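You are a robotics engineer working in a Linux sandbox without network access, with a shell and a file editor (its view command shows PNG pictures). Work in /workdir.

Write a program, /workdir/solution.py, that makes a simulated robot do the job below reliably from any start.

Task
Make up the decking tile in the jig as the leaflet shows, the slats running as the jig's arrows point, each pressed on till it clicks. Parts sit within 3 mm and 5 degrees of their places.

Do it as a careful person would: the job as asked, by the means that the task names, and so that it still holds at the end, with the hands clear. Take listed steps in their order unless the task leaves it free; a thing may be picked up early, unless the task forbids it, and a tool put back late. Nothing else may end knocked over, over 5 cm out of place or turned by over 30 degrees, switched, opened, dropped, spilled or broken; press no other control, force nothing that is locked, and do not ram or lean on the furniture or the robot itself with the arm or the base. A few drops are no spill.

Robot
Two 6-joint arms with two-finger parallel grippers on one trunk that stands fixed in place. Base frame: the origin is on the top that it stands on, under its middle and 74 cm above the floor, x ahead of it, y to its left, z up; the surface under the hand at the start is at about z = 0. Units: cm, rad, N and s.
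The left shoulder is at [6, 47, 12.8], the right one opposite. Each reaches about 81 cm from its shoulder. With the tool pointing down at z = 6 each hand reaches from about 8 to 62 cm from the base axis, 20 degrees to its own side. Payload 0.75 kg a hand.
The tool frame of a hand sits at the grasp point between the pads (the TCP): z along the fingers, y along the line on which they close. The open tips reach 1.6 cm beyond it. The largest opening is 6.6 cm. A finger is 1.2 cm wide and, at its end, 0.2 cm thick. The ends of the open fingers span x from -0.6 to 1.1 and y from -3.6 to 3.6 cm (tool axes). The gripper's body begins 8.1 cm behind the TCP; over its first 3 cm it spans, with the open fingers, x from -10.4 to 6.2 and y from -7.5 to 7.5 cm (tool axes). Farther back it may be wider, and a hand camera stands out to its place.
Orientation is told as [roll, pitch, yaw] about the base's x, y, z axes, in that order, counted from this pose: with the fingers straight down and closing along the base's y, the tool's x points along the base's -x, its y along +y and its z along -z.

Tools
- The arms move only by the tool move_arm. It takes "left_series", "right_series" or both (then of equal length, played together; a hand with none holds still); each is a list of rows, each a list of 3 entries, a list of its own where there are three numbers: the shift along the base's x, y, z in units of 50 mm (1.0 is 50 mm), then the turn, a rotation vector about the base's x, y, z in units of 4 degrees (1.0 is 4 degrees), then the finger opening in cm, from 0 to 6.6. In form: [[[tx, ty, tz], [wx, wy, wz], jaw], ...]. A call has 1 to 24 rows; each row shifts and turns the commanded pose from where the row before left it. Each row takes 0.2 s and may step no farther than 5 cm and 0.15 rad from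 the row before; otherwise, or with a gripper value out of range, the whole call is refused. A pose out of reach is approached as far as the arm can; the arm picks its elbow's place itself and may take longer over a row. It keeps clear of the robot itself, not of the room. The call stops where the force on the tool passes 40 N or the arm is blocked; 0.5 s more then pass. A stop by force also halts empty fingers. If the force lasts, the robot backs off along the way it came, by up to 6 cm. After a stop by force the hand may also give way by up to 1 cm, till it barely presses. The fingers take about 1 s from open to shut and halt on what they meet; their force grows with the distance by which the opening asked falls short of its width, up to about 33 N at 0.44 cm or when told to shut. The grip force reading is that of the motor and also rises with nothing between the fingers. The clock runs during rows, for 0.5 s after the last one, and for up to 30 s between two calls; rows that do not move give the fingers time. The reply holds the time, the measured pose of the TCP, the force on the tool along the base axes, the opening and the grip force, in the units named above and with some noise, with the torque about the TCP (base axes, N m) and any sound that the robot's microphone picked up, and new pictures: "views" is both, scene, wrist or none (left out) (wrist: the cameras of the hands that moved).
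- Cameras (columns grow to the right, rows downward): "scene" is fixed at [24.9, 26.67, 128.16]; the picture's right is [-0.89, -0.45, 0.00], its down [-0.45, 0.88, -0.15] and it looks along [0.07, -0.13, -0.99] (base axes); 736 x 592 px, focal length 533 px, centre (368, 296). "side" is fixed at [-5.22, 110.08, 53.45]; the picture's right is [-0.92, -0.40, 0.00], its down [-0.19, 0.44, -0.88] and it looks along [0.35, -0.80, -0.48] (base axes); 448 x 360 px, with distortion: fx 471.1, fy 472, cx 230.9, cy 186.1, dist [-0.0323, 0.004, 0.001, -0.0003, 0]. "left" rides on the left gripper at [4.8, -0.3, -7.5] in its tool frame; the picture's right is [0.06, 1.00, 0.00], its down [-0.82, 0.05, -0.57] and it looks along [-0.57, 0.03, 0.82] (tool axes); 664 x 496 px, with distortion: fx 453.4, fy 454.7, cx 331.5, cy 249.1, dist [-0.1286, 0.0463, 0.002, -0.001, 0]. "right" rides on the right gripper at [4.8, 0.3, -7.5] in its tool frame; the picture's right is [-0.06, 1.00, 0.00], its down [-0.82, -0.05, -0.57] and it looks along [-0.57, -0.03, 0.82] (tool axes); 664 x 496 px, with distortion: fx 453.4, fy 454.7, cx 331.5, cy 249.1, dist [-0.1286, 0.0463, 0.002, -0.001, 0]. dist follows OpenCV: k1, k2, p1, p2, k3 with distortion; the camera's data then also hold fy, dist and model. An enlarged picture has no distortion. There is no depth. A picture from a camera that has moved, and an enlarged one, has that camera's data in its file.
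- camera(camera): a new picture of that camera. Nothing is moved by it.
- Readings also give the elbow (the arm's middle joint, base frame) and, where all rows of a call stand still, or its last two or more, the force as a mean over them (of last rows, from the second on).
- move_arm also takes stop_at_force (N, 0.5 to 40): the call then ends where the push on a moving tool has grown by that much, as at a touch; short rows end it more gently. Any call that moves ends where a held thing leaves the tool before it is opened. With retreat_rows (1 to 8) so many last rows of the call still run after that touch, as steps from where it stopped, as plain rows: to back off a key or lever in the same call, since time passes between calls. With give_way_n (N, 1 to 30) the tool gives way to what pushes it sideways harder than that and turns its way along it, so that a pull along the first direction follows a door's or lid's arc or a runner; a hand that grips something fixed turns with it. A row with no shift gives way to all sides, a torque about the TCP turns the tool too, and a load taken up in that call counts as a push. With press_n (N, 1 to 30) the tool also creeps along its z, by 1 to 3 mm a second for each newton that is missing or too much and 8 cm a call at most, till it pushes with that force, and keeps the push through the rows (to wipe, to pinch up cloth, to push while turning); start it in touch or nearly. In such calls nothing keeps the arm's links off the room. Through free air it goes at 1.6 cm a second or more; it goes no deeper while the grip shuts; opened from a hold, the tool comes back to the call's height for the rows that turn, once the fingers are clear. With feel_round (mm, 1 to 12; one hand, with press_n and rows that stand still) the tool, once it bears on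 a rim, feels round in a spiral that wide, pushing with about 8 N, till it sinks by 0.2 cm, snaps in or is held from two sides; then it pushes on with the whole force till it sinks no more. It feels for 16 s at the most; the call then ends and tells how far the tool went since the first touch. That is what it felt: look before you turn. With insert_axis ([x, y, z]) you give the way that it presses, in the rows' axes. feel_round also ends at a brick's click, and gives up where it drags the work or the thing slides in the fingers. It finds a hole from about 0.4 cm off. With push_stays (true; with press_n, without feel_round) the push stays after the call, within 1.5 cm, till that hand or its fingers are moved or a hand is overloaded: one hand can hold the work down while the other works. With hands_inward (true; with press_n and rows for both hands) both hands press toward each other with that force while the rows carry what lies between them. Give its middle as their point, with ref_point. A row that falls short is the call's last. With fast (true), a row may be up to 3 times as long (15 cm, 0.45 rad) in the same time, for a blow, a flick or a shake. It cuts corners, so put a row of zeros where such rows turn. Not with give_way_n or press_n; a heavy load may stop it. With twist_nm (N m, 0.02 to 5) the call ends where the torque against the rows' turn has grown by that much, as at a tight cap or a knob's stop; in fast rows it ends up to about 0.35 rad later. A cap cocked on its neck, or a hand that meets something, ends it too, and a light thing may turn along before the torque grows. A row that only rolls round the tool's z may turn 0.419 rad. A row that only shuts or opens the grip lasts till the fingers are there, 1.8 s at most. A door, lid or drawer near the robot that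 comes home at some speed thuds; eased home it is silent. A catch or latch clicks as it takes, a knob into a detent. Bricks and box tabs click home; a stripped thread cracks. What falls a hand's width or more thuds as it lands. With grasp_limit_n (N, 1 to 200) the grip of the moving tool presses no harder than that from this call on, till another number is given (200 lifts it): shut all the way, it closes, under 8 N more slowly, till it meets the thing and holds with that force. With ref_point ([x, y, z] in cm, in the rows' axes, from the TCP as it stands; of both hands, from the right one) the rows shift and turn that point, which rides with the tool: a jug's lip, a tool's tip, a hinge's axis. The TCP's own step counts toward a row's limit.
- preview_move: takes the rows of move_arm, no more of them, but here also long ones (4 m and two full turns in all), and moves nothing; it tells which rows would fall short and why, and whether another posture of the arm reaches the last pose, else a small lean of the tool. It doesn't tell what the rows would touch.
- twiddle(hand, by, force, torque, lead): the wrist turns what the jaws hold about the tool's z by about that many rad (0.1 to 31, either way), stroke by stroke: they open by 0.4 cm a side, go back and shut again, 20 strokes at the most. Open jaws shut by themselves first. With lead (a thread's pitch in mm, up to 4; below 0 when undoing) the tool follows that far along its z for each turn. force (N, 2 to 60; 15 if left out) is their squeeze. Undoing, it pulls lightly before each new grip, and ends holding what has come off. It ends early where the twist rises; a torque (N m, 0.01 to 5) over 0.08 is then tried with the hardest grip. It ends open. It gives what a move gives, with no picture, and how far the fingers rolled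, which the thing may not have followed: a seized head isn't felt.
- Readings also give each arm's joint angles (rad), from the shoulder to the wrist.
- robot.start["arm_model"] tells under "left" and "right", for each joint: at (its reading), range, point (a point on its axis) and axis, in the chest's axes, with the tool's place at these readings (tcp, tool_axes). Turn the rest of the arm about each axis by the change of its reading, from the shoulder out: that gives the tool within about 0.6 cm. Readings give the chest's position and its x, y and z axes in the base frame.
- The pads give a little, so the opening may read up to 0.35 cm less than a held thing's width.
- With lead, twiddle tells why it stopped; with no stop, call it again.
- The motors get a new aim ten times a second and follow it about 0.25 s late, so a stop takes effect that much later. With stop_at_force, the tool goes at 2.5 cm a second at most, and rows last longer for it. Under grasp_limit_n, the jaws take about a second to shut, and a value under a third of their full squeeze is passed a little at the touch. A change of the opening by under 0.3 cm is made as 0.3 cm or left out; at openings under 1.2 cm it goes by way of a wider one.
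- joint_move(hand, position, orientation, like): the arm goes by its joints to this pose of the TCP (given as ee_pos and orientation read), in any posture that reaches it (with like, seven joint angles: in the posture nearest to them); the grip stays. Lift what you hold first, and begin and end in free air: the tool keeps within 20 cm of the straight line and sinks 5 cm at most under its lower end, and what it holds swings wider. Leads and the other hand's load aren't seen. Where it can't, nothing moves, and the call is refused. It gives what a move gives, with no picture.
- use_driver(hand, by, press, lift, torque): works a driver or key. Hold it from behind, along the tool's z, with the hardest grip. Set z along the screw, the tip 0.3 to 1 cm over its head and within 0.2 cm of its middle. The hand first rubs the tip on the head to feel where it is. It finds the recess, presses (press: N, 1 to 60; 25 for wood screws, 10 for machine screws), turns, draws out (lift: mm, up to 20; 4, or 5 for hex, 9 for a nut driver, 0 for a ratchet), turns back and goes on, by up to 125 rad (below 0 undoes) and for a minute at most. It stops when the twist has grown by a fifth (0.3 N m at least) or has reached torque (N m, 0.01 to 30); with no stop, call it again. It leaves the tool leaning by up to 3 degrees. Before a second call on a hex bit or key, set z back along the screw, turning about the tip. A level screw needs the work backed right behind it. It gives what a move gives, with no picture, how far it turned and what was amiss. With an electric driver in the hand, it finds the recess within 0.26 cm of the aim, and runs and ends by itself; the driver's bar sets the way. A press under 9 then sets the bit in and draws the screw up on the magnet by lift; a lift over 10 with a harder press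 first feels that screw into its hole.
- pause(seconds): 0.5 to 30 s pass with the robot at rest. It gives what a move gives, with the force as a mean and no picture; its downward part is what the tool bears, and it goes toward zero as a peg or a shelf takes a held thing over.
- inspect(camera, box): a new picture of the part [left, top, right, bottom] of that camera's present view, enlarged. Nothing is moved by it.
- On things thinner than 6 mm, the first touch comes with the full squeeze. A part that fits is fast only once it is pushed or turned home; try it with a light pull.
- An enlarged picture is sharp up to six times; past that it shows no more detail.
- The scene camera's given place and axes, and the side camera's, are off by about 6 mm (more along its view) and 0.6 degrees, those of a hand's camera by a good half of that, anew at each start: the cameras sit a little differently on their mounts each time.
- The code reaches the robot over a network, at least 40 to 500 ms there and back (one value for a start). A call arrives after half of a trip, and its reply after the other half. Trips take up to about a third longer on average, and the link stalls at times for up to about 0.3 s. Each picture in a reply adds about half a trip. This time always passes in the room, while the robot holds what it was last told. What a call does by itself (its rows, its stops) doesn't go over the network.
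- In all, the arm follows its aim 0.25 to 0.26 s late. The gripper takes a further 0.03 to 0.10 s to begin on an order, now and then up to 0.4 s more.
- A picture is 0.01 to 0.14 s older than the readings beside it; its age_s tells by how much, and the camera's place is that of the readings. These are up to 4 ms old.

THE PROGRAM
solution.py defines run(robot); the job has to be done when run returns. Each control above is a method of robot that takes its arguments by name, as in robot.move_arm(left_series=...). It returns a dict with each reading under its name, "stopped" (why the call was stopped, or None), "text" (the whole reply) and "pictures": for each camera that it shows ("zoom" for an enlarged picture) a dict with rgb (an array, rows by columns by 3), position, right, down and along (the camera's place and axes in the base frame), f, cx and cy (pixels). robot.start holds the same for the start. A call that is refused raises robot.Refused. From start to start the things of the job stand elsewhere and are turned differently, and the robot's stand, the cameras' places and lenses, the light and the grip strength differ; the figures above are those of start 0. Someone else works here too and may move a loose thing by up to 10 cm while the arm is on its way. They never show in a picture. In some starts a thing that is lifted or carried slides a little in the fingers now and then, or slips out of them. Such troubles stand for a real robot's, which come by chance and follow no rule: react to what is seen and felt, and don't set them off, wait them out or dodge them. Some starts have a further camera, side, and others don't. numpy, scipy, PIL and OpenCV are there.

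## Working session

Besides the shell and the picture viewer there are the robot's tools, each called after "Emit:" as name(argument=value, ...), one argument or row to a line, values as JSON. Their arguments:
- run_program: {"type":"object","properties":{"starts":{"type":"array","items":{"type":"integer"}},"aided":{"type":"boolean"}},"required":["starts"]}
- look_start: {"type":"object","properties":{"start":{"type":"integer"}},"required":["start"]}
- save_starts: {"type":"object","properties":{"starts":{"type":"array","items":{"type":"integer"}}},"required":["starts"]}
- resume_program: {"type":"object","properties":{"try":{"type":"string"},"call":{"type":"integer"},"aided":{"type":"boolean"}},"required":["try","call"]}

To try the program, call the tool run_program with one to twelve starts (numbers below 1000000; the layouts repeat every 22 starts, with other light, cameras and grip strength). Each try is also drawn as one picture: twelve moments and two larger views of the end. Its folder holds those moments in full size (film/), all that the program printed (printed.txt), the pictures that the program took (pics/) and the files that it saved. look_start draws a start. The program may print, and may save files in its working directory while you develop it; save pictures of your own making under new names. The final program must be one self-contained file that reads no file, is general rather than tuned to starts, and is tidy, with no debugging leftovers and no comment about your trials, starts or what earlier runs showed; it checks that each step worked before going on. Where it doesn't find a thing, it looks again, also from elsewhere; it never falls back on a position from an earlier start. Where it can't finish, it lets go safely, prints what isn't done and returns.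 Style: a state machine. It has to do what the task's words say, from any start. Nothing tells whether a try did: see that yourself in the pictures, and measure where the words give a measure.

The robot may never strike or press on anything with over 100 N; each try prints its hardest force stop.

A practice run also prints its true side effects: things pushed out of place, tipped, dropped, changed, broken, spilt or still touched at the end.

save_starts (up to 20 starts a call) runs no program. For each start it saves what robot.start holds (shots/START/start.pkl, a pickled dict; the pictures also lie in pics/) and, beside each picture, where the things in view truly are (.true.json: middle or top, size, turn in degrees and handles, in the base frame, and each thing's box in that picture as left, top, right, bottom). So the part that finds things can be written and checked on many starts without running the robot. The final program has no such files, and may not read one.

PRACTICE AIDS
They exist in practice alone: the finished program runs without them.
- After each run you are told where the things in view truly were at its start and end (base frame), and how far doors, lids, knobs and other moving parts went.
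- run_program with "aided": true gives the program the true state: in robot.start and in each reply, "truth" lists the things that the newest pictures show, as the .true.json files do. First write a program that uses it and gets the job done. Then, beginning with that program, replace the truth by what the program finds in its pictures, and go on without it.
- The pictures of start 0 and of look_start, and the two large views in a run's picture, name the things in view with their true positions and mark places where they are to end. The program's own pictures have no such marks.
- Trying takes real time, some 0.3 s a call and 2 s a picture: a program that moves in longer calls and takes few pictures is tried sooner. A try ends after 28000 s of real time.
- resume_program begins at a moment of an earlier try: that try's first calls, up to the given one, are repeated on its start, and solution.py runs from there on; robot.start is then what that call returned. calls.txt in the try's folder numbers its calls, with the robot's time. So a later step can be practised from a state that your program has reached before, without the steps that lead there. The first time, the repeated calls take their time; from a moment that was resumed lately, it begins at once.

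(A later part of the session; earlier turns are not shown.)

```bash
cd /workdir && wc -l src/*.py dev/*.py && cat src/10_geometry.py src/20_shapes.py
```

```text
  134 src/10_geometry.py
  253 src/20_shapes.py
  270 src/30_vision.py
  231 src/50_arm.py
  166 src/60_planner.py
  166 src/70_world.py
  367 src/80_job.py
   92 dev/ex1.py
   23 dev/ex2.py
   29 dev/expl.py
   10 dev/gather.py
   67 dev/hooks.py
   32 dev/kin.py
   28 dev/lib.py
   11 dev/ov.py
   16 dev/prev.py
   76 dev/vis.py
 1971 total
import collections
import enum
import itertools

import cv2
import numpy as np

# ---------------------------------------------------------------- geometry (cm, rad)

DOWN = np.diag([-1.0, 1.0, -1.0])  # tool axes with the fingers straight down


def rot_x(a):
    c, s = np.cos(a), np.sin(a)
    return np.array([[1, 0, 0], [0, c, -s], [0, s, c]])


def rot_y(a):
    c, s = np.cos(a), np.sin(a)
    return np.array([[c, 0, s], [0, 1, 0], [-s, 0, c]])


def rot_z(a):
    c, s = np.cos(a), np.sin(a)
    return np.array([[c, -s, 0], [s, c, 0], [0, 0, 1]])


def rotation(vector):
    return cv2.Rodrigues(np.array(vector, float))[0]


def rotation_vector(R):
    axis = np.array([R[2, 1] - R[1, 2], R[0, 2] - R[2, 0], R[1, 0] - R[0, 1]]) / 2
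    sine, cosine = np.linalg.norm(axis), (np.trace(R) - 1) / 2
    if cosine < -0.9:
        return cv2.Rodrigues(np.ascontiguousarray(R))[0].ravel()
    return axis * np.arctan2(sine, cosine) / max(sine, 1e-12)


def frame(R=np.eye(3), origin=(0, 0, 0)):
    T = np.eye(4)
    T[:3, :3], T[:3, 3] = R, origin
    return T


def level(x, y, z, yaw=0.0):
    return frame(rot_z(yaw), (x, y, z))


def inverse(T):
    return frame(T[:3, :3].T, -T[:3, :3].T @ T[:3, 3])


def apply(T, points):
    return np.asarray(points) @ T[:3, :3].T + T[:3, 3]


def apply_each(poses, points):
    return points @ poses[..., :3, :3].swapaxes(-1, -2) + poses[..., None, :3, 3]


def nudge(T, step):
    """T shifted by step[:3] and turned by step[3:], in its own axes."""
    return T @ frame(rotation(step[3:]), step[:3])


def difference(A, B):
    """The step that nudges A onto B."""
    D = inverse(A) @ B
    return np.r_[D[:3, 3], rotation_vector(D[:3, :3])]


def shifted(T, by):
    return frame(origin=by) @ T


def raised(T, height):
    return shifted(T, (0, 0, height))


def heading(T):
    return np.arctan2(T[1, 0], T[0, 0])


def lean(T):
    return np.arccos(np.clip(T[2, 2], -1, 1))


def apart(A, B):
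    return np.linalg.norm(A[:2, 3] - B[:2, 3])


def wrap(angle, period=2 * np.pi):
    return (angle + period / 2) % period - period / 2


def penalty(margin, ample):
    """0 where the margin is ample, rising to 1 where there is none, and infinite beyond."""
    return np.where(margin < 0, np.inf, np.square(1 - np.minimum(margin / ample, 1)))


def spread(shift, height, tilt, turn):
    """Covariance of a pose that is uncertain by these amounts."""
    return np.diag(np.square([shift, shift, height, tilt, tilt, turn]))


def box(x0, x1, y0, y1, z0, z1):
    """A convex solid as six rows (n, d), inside where n . p <= d."""
    return np.array([[1, 0, 0, x1], [-1, 0, 0, -x0], [0, 1, 0, y1],
                     [0, -1, 0, -y0], [0, 0, 1, z1], [0, 0, -1, -z0]], float)


def move_solids(T, solids):
    normals = solids[..., :3] @ T[:3, :3].T
    return np.concatenate([normals, (solids[..., 3] + normals @ T[:3, 3])[..., None]], -1)


def hidden(points, solids):
    """Which points lie behind one of the solids, seen from the origin."""
    if not len(solids) or not len(points):
        return np.zeros(len(points), bool)
    rate = (points @ solids[..., :3].reshape(-1, 3).T).astype('f4').reshape(len(points), -1, 6)
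    rate[np.abs(rate) < 1e-9] = 1e-9
    crossing = (solids[..., 3] - 0.004).astype('f4') / rate
    enter = np.where(rate < 0, crossing, 0).max(2)
    leave = np.where(rate > 0, crossing, 1).min(2)
    return (enter < leave).any(1)


def clearance(points, solids):
    """For each point, about how far it is outside the nearest solid."""
    outside = points @ solids[..., :3].reshape(-1, 3).T - solids[..., 3].ravel()
    return outside.reshape(len(points), -1, 6).max(2).min(1)


# ---------------------------------------------------------------- the parts and the hand

SLAT = np.array([12.0, 3.6, 1.8])
SLAT_PITCH = 4.1
MAT_HALF, MAT_THICK, MAT_CENTRE = 6.2, 1.4, 6.25
PIN_SPAN, PIN_HEIGHT, SLAT_SEAT = 4.25, 0.8, 1.5
BAR_WIDTH = 1.4
JOINER_HALF, JOINER_THICK, JOINER_HEIGHT = 2.5, 0.4, 1.8
JIG_HALF, JIG_FLOOR, RIM_HEIGHT, POCKET_DEPTH = 13.8, 1.4, 1.0, 0.5
ARROW_CENTRE = 7.23
TIP = np.array([0.34, 0.0, 1.6])  # between the fingertips, in the tool frame
TIP_HALF = 0.5
FULL_OPEN = 6.6
CORNERS = list(itertools.product((-1, 1), repeat=2))


class Shape:
    """A thing's model: points along its edges, solids for the room that it takes, and probes.

    A probe is a point just inside the outline and two just outside it, at the top and the foot.
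    tint weighs log red, green and blue so that the inside exceeds the outside by 1 or more.
    symmetry is how often the thing looks the same in a full turn.
    """

    def __init__(self, step, tint=(0, 0, 0), symmetry=1):
        self.step, self.tint, self.symmetry = step, np.array(tint, 'f4'), symmetry
        self.probes = np.zeros((0, 3, 3))
        self.points, self.directions = np.zeros((0, 3)), np.zeros((0, 3))
        self.edge, self.length = np.zeros(0, int), np.zeros(0)
        self.solids = np.zeros((0, 6, 4))

    def add(self, points, directions, length):
        count = len(points)
        self.edge = np.r_[self.edge, np.full(count, self.edge.max(initial=-1) + 1)]
        self.points = np.vstack([self.points, points])
        self.directions = np.vstack([self.directions, directions])
        self.length = np.r_[self.length, np.full(count, length / count)]

    def line(self, a, b, trim=0.15):
        a, b = np.array(a, float), np.array(b, float)
        direction = (b - a) / np.linalg.norm(b - a)
        length = np.linalg.norm(b - a) - 2 * trim
        count = max(1, round(length / self.step))
        along = trim + (np.arange(count) + 0.5) / count * length
        self.add(a + along[:, None] * direction, np.tile(direction, (count, 1)), length)

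    def loop(self, corners):
        for a, b in zip(corners, corners[1:] + corners[:1]):
            self.line(a, b)

    def rectangle(self, x0, x1, y0, y1, z):
        self.loop([(x0, y0, z), (x1, y0, z), (x1, y1, z), (x0, y1, z)])

    def circle(self, x, y, z, radius, count=10):
        a = (np.arange(count) + 0.5) * 2 * np.pi / count
        ring = np.c_[np.cos(a), np.sin(a), np.zeros(count)]
        self.add(radius * ring + (x, y, z), ring @ rot_z(np.pi / 2).T, 2 * np.pi * radius)

    def probe(self, x0, x1, y0, y1, top, counts, inset, foot=0.0):
        """Probes round a rectangle; with a negative inset it is a hole."""
        corners = np.array([(x0, y0), (x1, y0), (x1, y1), (x0, y1)], float)
        for a, b, count in zip(corners, np.roll(corners, -1, 0), counts * 2):
            out = inset * np.array([b[1] - a[1], a[0] - b[0]]) / np.linalg.norm(b - a)
            for t in (np.arange(count) + 1) / (count + 1):
                p = a + t * (b - a)
                self.probes = np.r_[self.probes, [[(*p - out, top), (*p + out, top), (*p + out, foot)]]]

    def solid(self, planes, T=np.eye(4)):
        self.solids = np.concatenate([self.solids, move_solids(T, planes[None])])

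    def joined(self, other, T):
        """A copy with another shape fixed to it at T."""
        both = Shape(self.step)
        both.points = np.vstack([self.points, apply(T, other.points)])
        both.directions = np.vstack([self.directions, other.directions @ T[:3, :3].T])
        both.edge = np.r_[self.edge, other.edge + self.edge.max(initial=-1) + 1]
        both.length = np.r_[self.length, other.length]
        both.solids = np.concatenate([self.solids, move_solids(T, other.solids)])
        return both


def slat_shape(tint):
    """Origin in the middle of the underside, x along the slat. Its edges are rounded."""
    shape = Shape(0.3, tint, 2)
    x, y, z = SLAT / (2, 2, 1) - 0.035
    shape.probe(-x, x, -y, y, z, (6, 4), 0.6)
    shape.rectangle(-x, x, -y, y, z)
    shape.rectangle(-x, x, -y, y, 0.035)
    for i, j in CORNERS:
        shape.line((i * x, j * y, 0), (i * x, j * y, z))
    shape.solid(box(-x, x, -y, y, 0.035, z))
    return shape


def mat_shape():
    """Origin in the middle of the underside, x the way its slats run, y along its bar."""
    shape = Shape(0.35, (-6, -1, 3), 2)
    a, bar, rail, end = MAT_HALF, BAR_WIDTH / 2 - 0.01, 3.61, 5.21
    shape.probe(-a, a, -a, a, MAT_THICK, (4, 4), 0.5)
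    shape.probe(bar, rail, -end, end, MAT_THICK, (1, 4), -0.55)
    shape.probe(-rail, -bar, -end, end, MAT_THICK, (1, 4), -0.55)
    for z in (0, MAT_THICK):
        shape.rectangle(-a, a, -a, a, z)
        shape.rectangle(bar, rail, -end, end, z)
        shape.rectangle(-rail, -bar, -end, end, z)
    for i, j in CORNERS:
        shape.circle(5.3 * i, 5.3 * j, MAT_THICK, 0.46)
    for limits in ((rail, a, -a, a), (-a, -rail, -a, a), (-a, a, end, a), (-a, a, -a, -end),
                   (-bar, bar, -a, a)):
        shape.solid(box(*limits, 0, MAT_THICK))
    for x, y in itertools.product((-PIN_SPAN, PIN_SPAN), (-SLAT_PITCH, 0, SLAT_PITCH)):
        shape.solid(box(x - 0.4, x + 0.4, y - 0.4, y + 0.4, MAT_THICK, MAT_THICK + PIN_HEIGHT))
    return shape


def joiner_shape():
    shape = Shape(0.2, (1.5, 0, -1.5), 4)
    a = JOINER_HALF - 0.02
    shape.probe(-a, a, -a, a, JOINER_THICK, (4, 4), 0.5)
    shape.rectangle(-a, a, -a, a, JOINER_THICK - 0.02)
    shape.rectangle(-a, a, -a, a, 0)
    shape.solid(box(-a, a, -a, a, 0, JOINER_THICK - 0.02))
    for i, j in CORNERS:
        x, y = 0.95 * i, 0.95 * j
        shape.circle(x, y, JOINER_HEIGHT, 0.2, 6)
        shape.solid(box(x - 0.35, x + 0.35, y - 0.35, y + 0.35, 0, JOINER_HEIGHT - 0.2))
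    return shape


def jig_shape(arrows=None):
    """Origin in the middle of the floor. arrows: for each quarter, the heading of its arrow."""
    shape = Shape(0.45, (6, 2, -8), 4)
    wall, top, pocket, mouth = 12.6, 13.0, 2.58, 2.77
    shape.probe(-wall, wall, -wall, wall, 0, (8, 8), 0.7, RIM_HEIGHT)
    shape.rectangle(-wall, wall, -wall, wall, 0)
    shape.rectangle(-pocket, pocket, -pocket, pocket, -0.26)
    for k in range(4):
        side = level(0, 0, 0, k * np.pi / 2)
        for x, z in ((wall, 0.56), (top, 0.98), (JIG_HALF - 0.02, 0.98)):
            shape.line(*apply(side, [(x, -12, z), (x, 12, z)]))
        for planes in (box(wall, JIG_HALF - 0.02, -top, top, -JIG_FLOOR, 0.56),
                       box(top, JIG_HALF - 0.02, -top, top, 0, 0.98),
                       box(pocket, top, -top, top, -JIG_FLOOR, -0.26),
                       box(mouth, top, -top, top, -JIG_FLOOR, 0)):
            shape.solid(planes, side)
    shape.step = 0.25
    for (i, j), yaw in (arrows or {}).items():
        for end in (0, np.pi):
            arrow = level(i * ARROW_CENTRE, j * ARROW_CENTRE, 0, yaw + end)
            shape.loop(list(apply(arrow, [(2.99, 0, 0), (1.81, 0.79, 0), (1.81, -0.79, 0)])))
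    return shape


def leaflet_shape():
    """Origin in the middle of its foot; it leans back along x, with a prop behind."""
    shape = Shape(1.0, (2, 2, 2))
    width, height = 21.0, 29.7
    sheet = frame(rot_y(-np.radians(60)))
    shape.loop(list(apply(sheet, [(0, -width, 0), (height, -width, 0), (height, width, 0), (0, width, 0)])))
    shape.probe(0, height, -width, width, 0, (7, 5), 0.7)
    shape.probes = apply(sheet, shape.probes)
    back = box(0, height / 2 + 1, -width, width, 0, height)
    back[1] = *sheet[:3, 2], -0.01
    shape.solid(back)
    return shape


def finger_shape(opening):
    """The outline of the fingers as the hand's camera sees it, in the tool frame."""
    shape = Shape(0.15)
    for side in (-1, 1):
        front = TIP + (TIP_HALF, side * opening / 2, 0)
        back = TIP + (-TIP_HALF, side * opening / 2, 0)
        outer = front + (0, side * 0.15, 0)
        shape.line(front, back, 0.1)
        shape.line(outer, outer + 2.5 * np.array([0.23, side * 0.375, -1]))
        shape.line(back, back + 3.5 * np.array([-0.281, side * 0.063, -1]))
    return shape


def finger_solids(opening, margin=0.12):
    """Solids round the fingers and their knuckles, in the tool frame."""
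    solids = []
    for side in (-1, 1):
        inner = opening / 2
        solids.append([[0, 0, 1, TIP[2] + margin], [0, 0, -1, 7],
                       [1, 0, 0.23, TIP[0] + TIP_HALF + 0.23 * TIP[2] + margin],
                       [-1, 0, 0.29, TIP_HALF - TIP[0] + 0.29 * TIP[2] + margin],
                       [0, -side, -0.06, margin - inner - 0.06 * TIP[2]],
                       [0, side, 0.38, inner + 0.17 + 0.38 * TIP[2] + margin]])
        solids.append(box(-2, 2.3, *sorted((side * (inner + 0.4), side * 9)), -7, -3.2))
    return np.array(solids, float)


def finger_hull(opening):
    """Points on the outside of the fingers, in the tool frame."""
    return np.array([TIP + (x, side * (opening / 2 + y), -back)
                     for back in (0, 1, 2.2, 4) for side in (-1, 1)
                     for x in (-TIP_HALF - 0.28 * back, TIP_HALF + 0.23 * back)
                     for y in (0, 0.17 + 0.375 * back)])


def body_hull():
    """Points on the outside of the gripper's body and its camera, in the tool frame."""
    xs, ys = np.linspace(-10.4, 6.2, 6), np.linspace(-7.5, 7.5, 5)
    face = [(x, y, -8.1) for x in xs for y in ys if x in xs[[0, -1]] or y in ys[[0, -1]]]
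    back = [(x, y, -12) for x in xs[[0, -1]] for y in ys[::2]]
    camera = [(x, y, z) for x, z in ((3.1, -8.1), (6.5, -6.3), (7.8, -8.2)) for y in (-2.1, 0, 2.1)]
    knuckles = [(x, y, -4.5) for x in (-2, 2.3) for y in (-5.5, 5.5)]
    return np.array(face + back + camera + knuckles)


def hand_pose(tip, yaw=0.0, pitch=0.0):
    """The tool with its fingertips at tip. At yaw 0 it closes along y and its camera looks along x;
    a negative pitch lays it back so that the fingers point that way too."""
    return frame(rot_z(yaw) @ rot_y(pitch) @ DOWN, tip) @ frame(origin=-TIP)


class Kind:
    """One kind of part: its model and how it is gripped and let go.

    width is what the fingers grip, opening and release how far they open before and after.
    Heights are over its place: hover clears its neighbours, and ready what it is set down on.
    """

    def __init__(self, name, shape, count, width, opening, release, squeeze, tip_height, yaw,
                 pitches, offsets, hover, ready):
        self.name, self.shape, self.count = name, shape, count
        self.width, self.opening, self.release, self.squeeze = width, opening, release, squeeze
        self.hover, self.ready = hover, ready
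        self.turns = np.array([level(0, 0, 0, 2 * np.pi * k / shape.symmetry) for k in range(shape.symmetry)])
        self.underside = shape.points[shape.points[:, 2] < 0.1][::6]
        grips = [(np.radians(pitch), side * offset) for pitch in pitches for offset in offsets
                 for side in (-1, 1) if side * pitch >= 0 and (offset or side * (pitch or 1) > 0)]
        self.grips = np.array([level(0, 0, 0, yaw) @ hand_pose(
            (offset, 0, tip_height + TIP_HALF * abs(np.sin(pitch))), 0, pitch) for pitch, offset in grips])
        self.awkward = np.array([0.3 * (pitch / 0.55) ** 2 + 0.05 * offset ** 2 for pitch, offset in grips])


BODY_HULL = body_hull()
SLAT_HANDLING = dict(width=SLAT[1], opening=5.0, release=3.95, squeeze=200, yaw=0,
                     pitches=(20, 10, 0, -10, -20, -30, -38, -44), offsets=(0, 1.5, 3),
                     hover=2.7, ready=0.8)
JOINER = Kind('joiner', joiner_shape(), 1, width=2 * JOINER_HALF, opening=6.4, release=5.7, squeeze=15,
              tip_height=0.08, yaw=0, pitches=(10, 0, -10, -20, -30), offsets=(0, 1),
              hover=3.0, ready=0.85)
MAT = Kind('mat', mat_shape(), 4, width=BAR_WIDTH, opening=3.8, release=2.6, squeeze=200,
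           tip_height=0.3, yaw=np.pi / 2, pitches=(20, 10, 0, -10, -20, -30, -38), offsets=(0, 1.5, 3),
           hover=3.2, ready=1.7)
PALE = Kind('pale slat', slat_shape((-5, 9, -1)), 4, tip_height=0.35, **SLAT_HANDLING)
DARK = Kind('dark slat', slat_shape((6, -5, -1.5)), 8, tip_height=0.65, **SLAT_HANDLING)
KINDS = JOINER, MAT, PALE, DARK  # in the leaflet's order
```

```bash
cd /workdir && cat src/30_vision.py
```

```text
# ---------------------------------------------------------------- pictures and model fitting

class View:
    """A picture with its lens."""

    def __init__(self, picture):
        self.rgb = picture['rgb'].astype(np.float32)
        self.size = np.array(self.rgb.shape[1::-1])
        self.focal = np.array([picture['f'], picture.get('fy', picture['f'])])
        self.centre = np.array([picture['cx'], picture['cy']])
        self.lens = np.array(picture.get('dist', np.zeros(5)), float)
        u, _, v = np.linalg.svd(np.array([picture[k] for k in ('right', 'down', 'along')]).T)
        self.given_pose = frame(u @ v, picture['position'])
        self.tone = cv2.GaussianBlur(np.sqrt(self.rgb + 12), (0, 0), 0.8)
        self.masks = np.zeros((0, 6, 4))  # solids in the way, in the camera's frame

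    def project(self, points):
        flat = np.clip(points[..., :2] / np.maximum(points[..., 2:], 1e-3), -1.5, 1.5)
        x, y = flat[..., 0], flat[..., 1]
        r = x * x + y * y
        k1, k2, p1, p2, k3 = self.lens
        gain = 1 + r * (k1 + r * (k2 + r * k3))
        bent = np.stack([x * gain + 2 * p1 * x * y + p2 * (r + 2 * x * x),
                         y * gain + p1 * (r + 2 * y * y) + 2 * p2 * x * y], -1)
        return bent * self.focal + self.centre

    def shows(self, points, solids):
        """Which points (camera frame) are in the picture and behind none of the solids."""
        pixels = self.project(points)
        seen = (points[:, 2] > 2) & (pixels > 4).all(1) & (pixels < self.size - 5).all(1)
        seen[seen] = ~hidden(points[seen], solids)
        return seen

    def ground(self, values, camera, xs, ys, z):
        """An image of this view, resampled on a level grid at height z; NaN where it isn't seen."""
        grid = np.stack(np.broadcast_arrays(xs[:, None], ys, z), -1)
        points = apply(inverse(camera), grid).astype('f4')
        pixels = self.project(points).astype('f4')
        pixels[points[..., 2] < 2] = -9
        if len(self.masks):
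            pixels[hidden(points.reshape(-1, 3), self.masks).reshape(points.shape[:2])] = -9
        return cv2.remap(values, pixels, None, cv2.INTER_LINEAR, borderValue=np.nan)

    def outlines(self, camera, shape, area, z, cell=0.4, yaws=None):
        """Level poses within area (x0, x1, y0, y1) at which the shape stands out, as (score, pose)."""
        if yaws is None:
            yaws = np.arange(0, 2 * np.pi / shape.symmetry - 0.01, np.pi / 36)
        pad = int(np.linalg.norm(shape.probes[..., :2], axis=-1).max() / cell) + 2
        xs, ys = (np.arange(a / cell - pad, b / cell + pad) * cell for a, b in (area[:2], area[2:]))
        tint = cv2.GaussianBlur(np.log(self.rgb + 6) @ shape.tint, (0, 0), 0.7)
        heights = np.round(shape.probes[..., 2], 2)
        layers = {height: self.ground(tint, camera, xs, ys, z + height) for height in np.unique(heights)}
        rows, columns = len(xs) - 2 * pad, len(ys) - 2 * pad
        scores = np.zeros((len(yaws), rows, columns), 'f4')
        for score, yaw in zip(scores, yaws):
            cells = np.rint((shape.probes @ rot_z(yaw).T)[..., :2] / cell).astype(int) + pad
            for probe, levels in zip(cells, heights):
                inside, above, below = (layers[height][i:i + rows, j:j + columns]
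                                        for (i, j), height in zip(probe, levels))
                contrast = np.clip(inside - np.fmin(above, below), -1, 1)
                score += cv2.patchNaNs(contrast, 0.2) / len(cells)
        scores = (scores * 2 + np.roll(scores, 1, 0) + np.roll(scores, -1, 0)) / 4
        best = cv2.GaussianBlur(scores.max(0), (0, 0), 0.6)
        peaks = np.argwhere((best == cv2.dilate(best, np.ones((7, 7)))) & (best > 0.3))
        found = [(scores[:, i, j].max(), level(xs[i + pad], ys[j + pad], z, yaws[scores[:, i, j].argmax()]))
                 for i, j in peaks]
        return sorted(found, key=lambda item: -item[0])

    def steps_across(self, pixels, normals, reach):
        """The clearest colour steps on a line across each edge point: offsets and strengths."""
        offsets = np.arange(-reach - 2, reach + 3)
        tangents = normals[:, ::-1] * (-1, 1)
        strip = 0
        for along in np.linspace(-3, 3, 5):
            grid = (pixels + along * tangents)[:, None] + offsets[:, None] * normals[:, None]
            strip = strip + cv2.remap(self.tone, grid.astype('f4'), None, cv2.INTER_LINEAR,
                                      borderMode=cv2.BORDER_REPLICATE) / 5
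        change = strip[:, 2:] - strip[:, :-2]
        step = np.sqrt(change.mean(2) ** 2 + 2 * change.var(2))
        a, b, c = step[:, :-2], step[:, 1:-1], step[:, 2:]
        place = offsets[2:-2] + 0.5 * (a - c) / np.minimum(a - 2 * b + c, -1e-6)
        strength = np.where((b >= a) & (b > c), np.tanh(np.maximum(b - 0.1, 0) / 0.45), 0)
        best = np.argsort(-strength, 1)[:, :3 + reach // 4]
        return np.take_along_axis(place, best, 1), np.take_along_axis(strength, best, 1)


class Belief:
    """The joint covariance of all that is estimated: arms, cameras, the jig and the parts."""

    def __init__(self):
        self.cov = np.zeros((0, 0))
        self.members = []

    def enrol(self, member, cov):
        index = len(self.cov) + np.arange(len(cov))
        self.cov = np.pad(self.cov, (0, len(cov)))
        self.reset(index, cov)
        self.members.append(member)
        return index

    def reset(self, index, cov):
        self.fade(index, 0)
        self.loosen(index, cov)

    def fade(self, index, keep):
        self.cov[index] *= keep
        self.cov[:, index] *= keep

    def loosen(self, index, cov):
        self.cov[np.ix_(index, index)] += cov

    def correct(self, step):
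        for member in self.members:
            if step[member.index].any():
                member.correct(step[member.index])

    def save(self):
        return self.cov.copy(), [member.state.copy() for member in self.members]

    def restore(self, saved):
        self.cov = saved[0].copy()
        for member, state in zip(self.members, saved[1]):
            member.state = state.copy()


class Body:
    """A rigid thing. Its state is its pose: in the base frame, or in the tool frame of its holder."""

    def __init__(self, belief, shape, pose, cov):
        self.belief, self.shape = belief, shape
        self.state, self.holder = pose, None
        self.index = belief.enrol(self, cov)

    @property
    def pose(self):
        return self.holder.tool() @ self.state if self.holder else self.state

    def put(self, state, cov, holder=None):
        self.state, self.holder = state, holder
        self.belief.reset(self.index, cov)

    def correct(self, step):
        self.state = nudge(self.state, step)

    def solids(self):
        return move_solids(self.pose, self.shape.solids)


class FixedCamera(Body):
    def camera(self):
        return self.state


class Edges:
    """The visible edge points of some bodies, and how they move across their edges with the state."""

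    def __init__(self, view, eye, bodies, others):
        to_camera = inverse(eye.camera())
        solids = np.concatenate(
            [view.masks] + [move_solids(to_camera, body.solids()) for body in bodies + others])
        eye_rates = self.rates(eye, bodies)
        first_edge = bodies[0].pose[:3, :3] @ bodies[0].shape.directions[0]
        columns = []
        for number, body in enumerate(bodies):
            T, shape = to_camera @ body.pose, body.shape
            seen = view.shows(apply(T, shape.points), solids)
            points = shape.points[seen]
            pixels = view.project(apply(T, points))
            flow = np.stack([view.project(apply(T, points + 1e-3 * axis)) - pixels
                             for axis in np.eye(3)], -1) / 1e-3
            tangents = np.einsum('nik,nk->ni', flow, shape.directions[seen])
            scale = np.linalg.norm(tangents, axis=1) + 1e-9
            normals = tangents[:, ::-1] * (1, -1) / scale[:, None]
            across = np.einsum('ni,nik->nk', normals, flow)
            own = np.c_[across, np.cross(points, across)]
            rates = np.zeros((len(points), len(body.belief.cov)))
            rates[:, body.index] = own
            rates[:, eye.index] = own @ eye_rates[number]
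            share = np.minimum(scale * shape.length[seen] / 8, 1)
            crowd = np.bincount(shape.edge[seen], share)[shape.edge[seen]]
            lengthwise = np.abs(shape.directions[seen] @ body.pose[:3, :3].T @ first_edge) > 0.7
            columns.append((pixels, normals, rates, share, share / (0.5 + 0.12 * crowd), lengthwise))
        self.pixels, self.normals, self.rates, self.share, self.weight, self.lengthwise = (
            np.concatenate(column) for column in zip(*columns))

    @staticmethod
    def rates(eye, bodies):
        """For each body, how its pose before the camera changes with the eye's state."""
        def poses():
            to_camera = inverse(eye.camera())
            return [to_camera @ body.pose for body in bodies]

        state, before, columns = eye.state.copy(), poses(), []
        for step in 1e-4 * np.eye(len(eye.index)):
            eye.correct(step)
            columns.append([difference(a, b) / 1e-4 for a, b in zip(before, poses())])
            eye.state = state.copy()
        return np.transpose(columns, (1, 2, 0))


def nearest_steps(places, strengths, expected, width):
    """For each expected offset, the step that suits it best and how well."""
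    fit = strengths * np.exp(-0.5 * np.square((places - expected[..., None]) / width))
    best = fit.argmax(-1)
    return places[np.arange(len(places)), best], fit.max(-1)


def search(view, edges, cov, tries=2500):
    """The likeliest state step, sought from many guesses across the whole uncertainty."""
    values, vectors = np.linalg.eigh(cov)
    root = vectors * np.sqrt(np.maximum(values, 0))
    pick = slice(None, None, 1 + len(edges.share) // 450)
    share, motion = edges.share[pick], edges.rates[pick] @ root
    _, sizes, modes = np.linalg.svd(motion / np.sqrt(len(share)), full_matrices=False)
    modes = modes[:max(1, min(12, (sizes > 0.15).sum()))]
    motion = motion @ modes.T
    doubt = np.sqrt(np.square(motion).sum(1).mean())
    reach = int(np.clip(3.2 * doubt + 5, 8, 110))
    places, strengths = view.steps_across(edges.pixels[pick], edges.normals[pick], reach)
    rng = np.random.default_rng(len(share))
    guesses = rng.normal(size=(tries, len(modes))) * rng.uniform(0.3, 1.4, (tries, 1))
    guesses[0] = 0
    rows, grid = np.arange(len(share)), np.arange(-reach, reach + 1.0)[:, None]
    widths = np.geomspace(np.clip(doubt / 3, 2.5, 9), 1.3, 5)
    for width, keep in zip(widths, (250, 120, 60, 30, 15)):
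        target, fit = nearest_steps(places, strengths, np.repeat(grid, len(share), 1), width)
        for stage in range(4):
            cell = np.clip(np.rint(guesses @ motion.T).astype(int), -reach, reach) + reach
            score = (fit[cell, rows] * share).sum(1) - 0.6 * np.square(guesses).sum(1)
            order = np.argsort(-score)[:keep]
            guesses, cell = guesses[order], cell[order]
            if stage < 3:
                pull = (fit[cell, rows] * share / (2 * width ** 2))[..., None] * motion
                normal = pull.transpose(0, 2, 1) @ motion + np.eye(len(modes))
                guesses = np.linalg.solve(normal, pull.transpose(0, 2, 1) @ target[cell, rows][..., None])[..., 0]
    return root @ modes.T @ guesses[0]


def fit(view, eye, bodies, others, seek):
    """Update the belief from the edges of the bodies; others only hide them. seek begins with a search.

    Returns the share of the edges that was found, lengthwise or crosswise, whichever is less.
    """
    belief = bodies[0].belief
    total = np.zeros(len(belief.cov))
    for narrowing in (1, 0.08) if seek else ():
        edges = Edges(view, eye, bodies, others)
        if len(edges.share) < 8:
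            return 0.0
        step = search(view, edges, narrowing * belief.cov)
        belief.correct(step)
        total += step
    for widths in ((3, 2.2, 1.6), (1.5, 1.2, 1.2)):
        edges = Edges(view, eye, bodies, others)
        if len(edges.share) < 8:
            return 0.0
        places, strengths = view.steps_across(edges.pixels, edges.normals, 8)
        step = np.zeros(len(total))
        for width in widths:
            target, match = nearest_steps(places, strengths, edges.rates @ step, width)
            pull = edges.rates.T * (match * edges.weight)
            information = pull @ edges.rates
            cov = np.linalg.solve(np.eye(len(total)) + belief.cov @ information, belief.cov)
            step = cov @ (pull @ target + information @ total) - total
        belief.correct(step)
        total += step
    belief.cov = (cov + cov.T) / 2
    found = np.bincount(edges.lengthwise, np.minimum(match / 0.5, 1) * edges.share, 2)
    return (found / np.maximum(np.bincount(edges.lengthwise, edges.share, 2), 2)).min()
```

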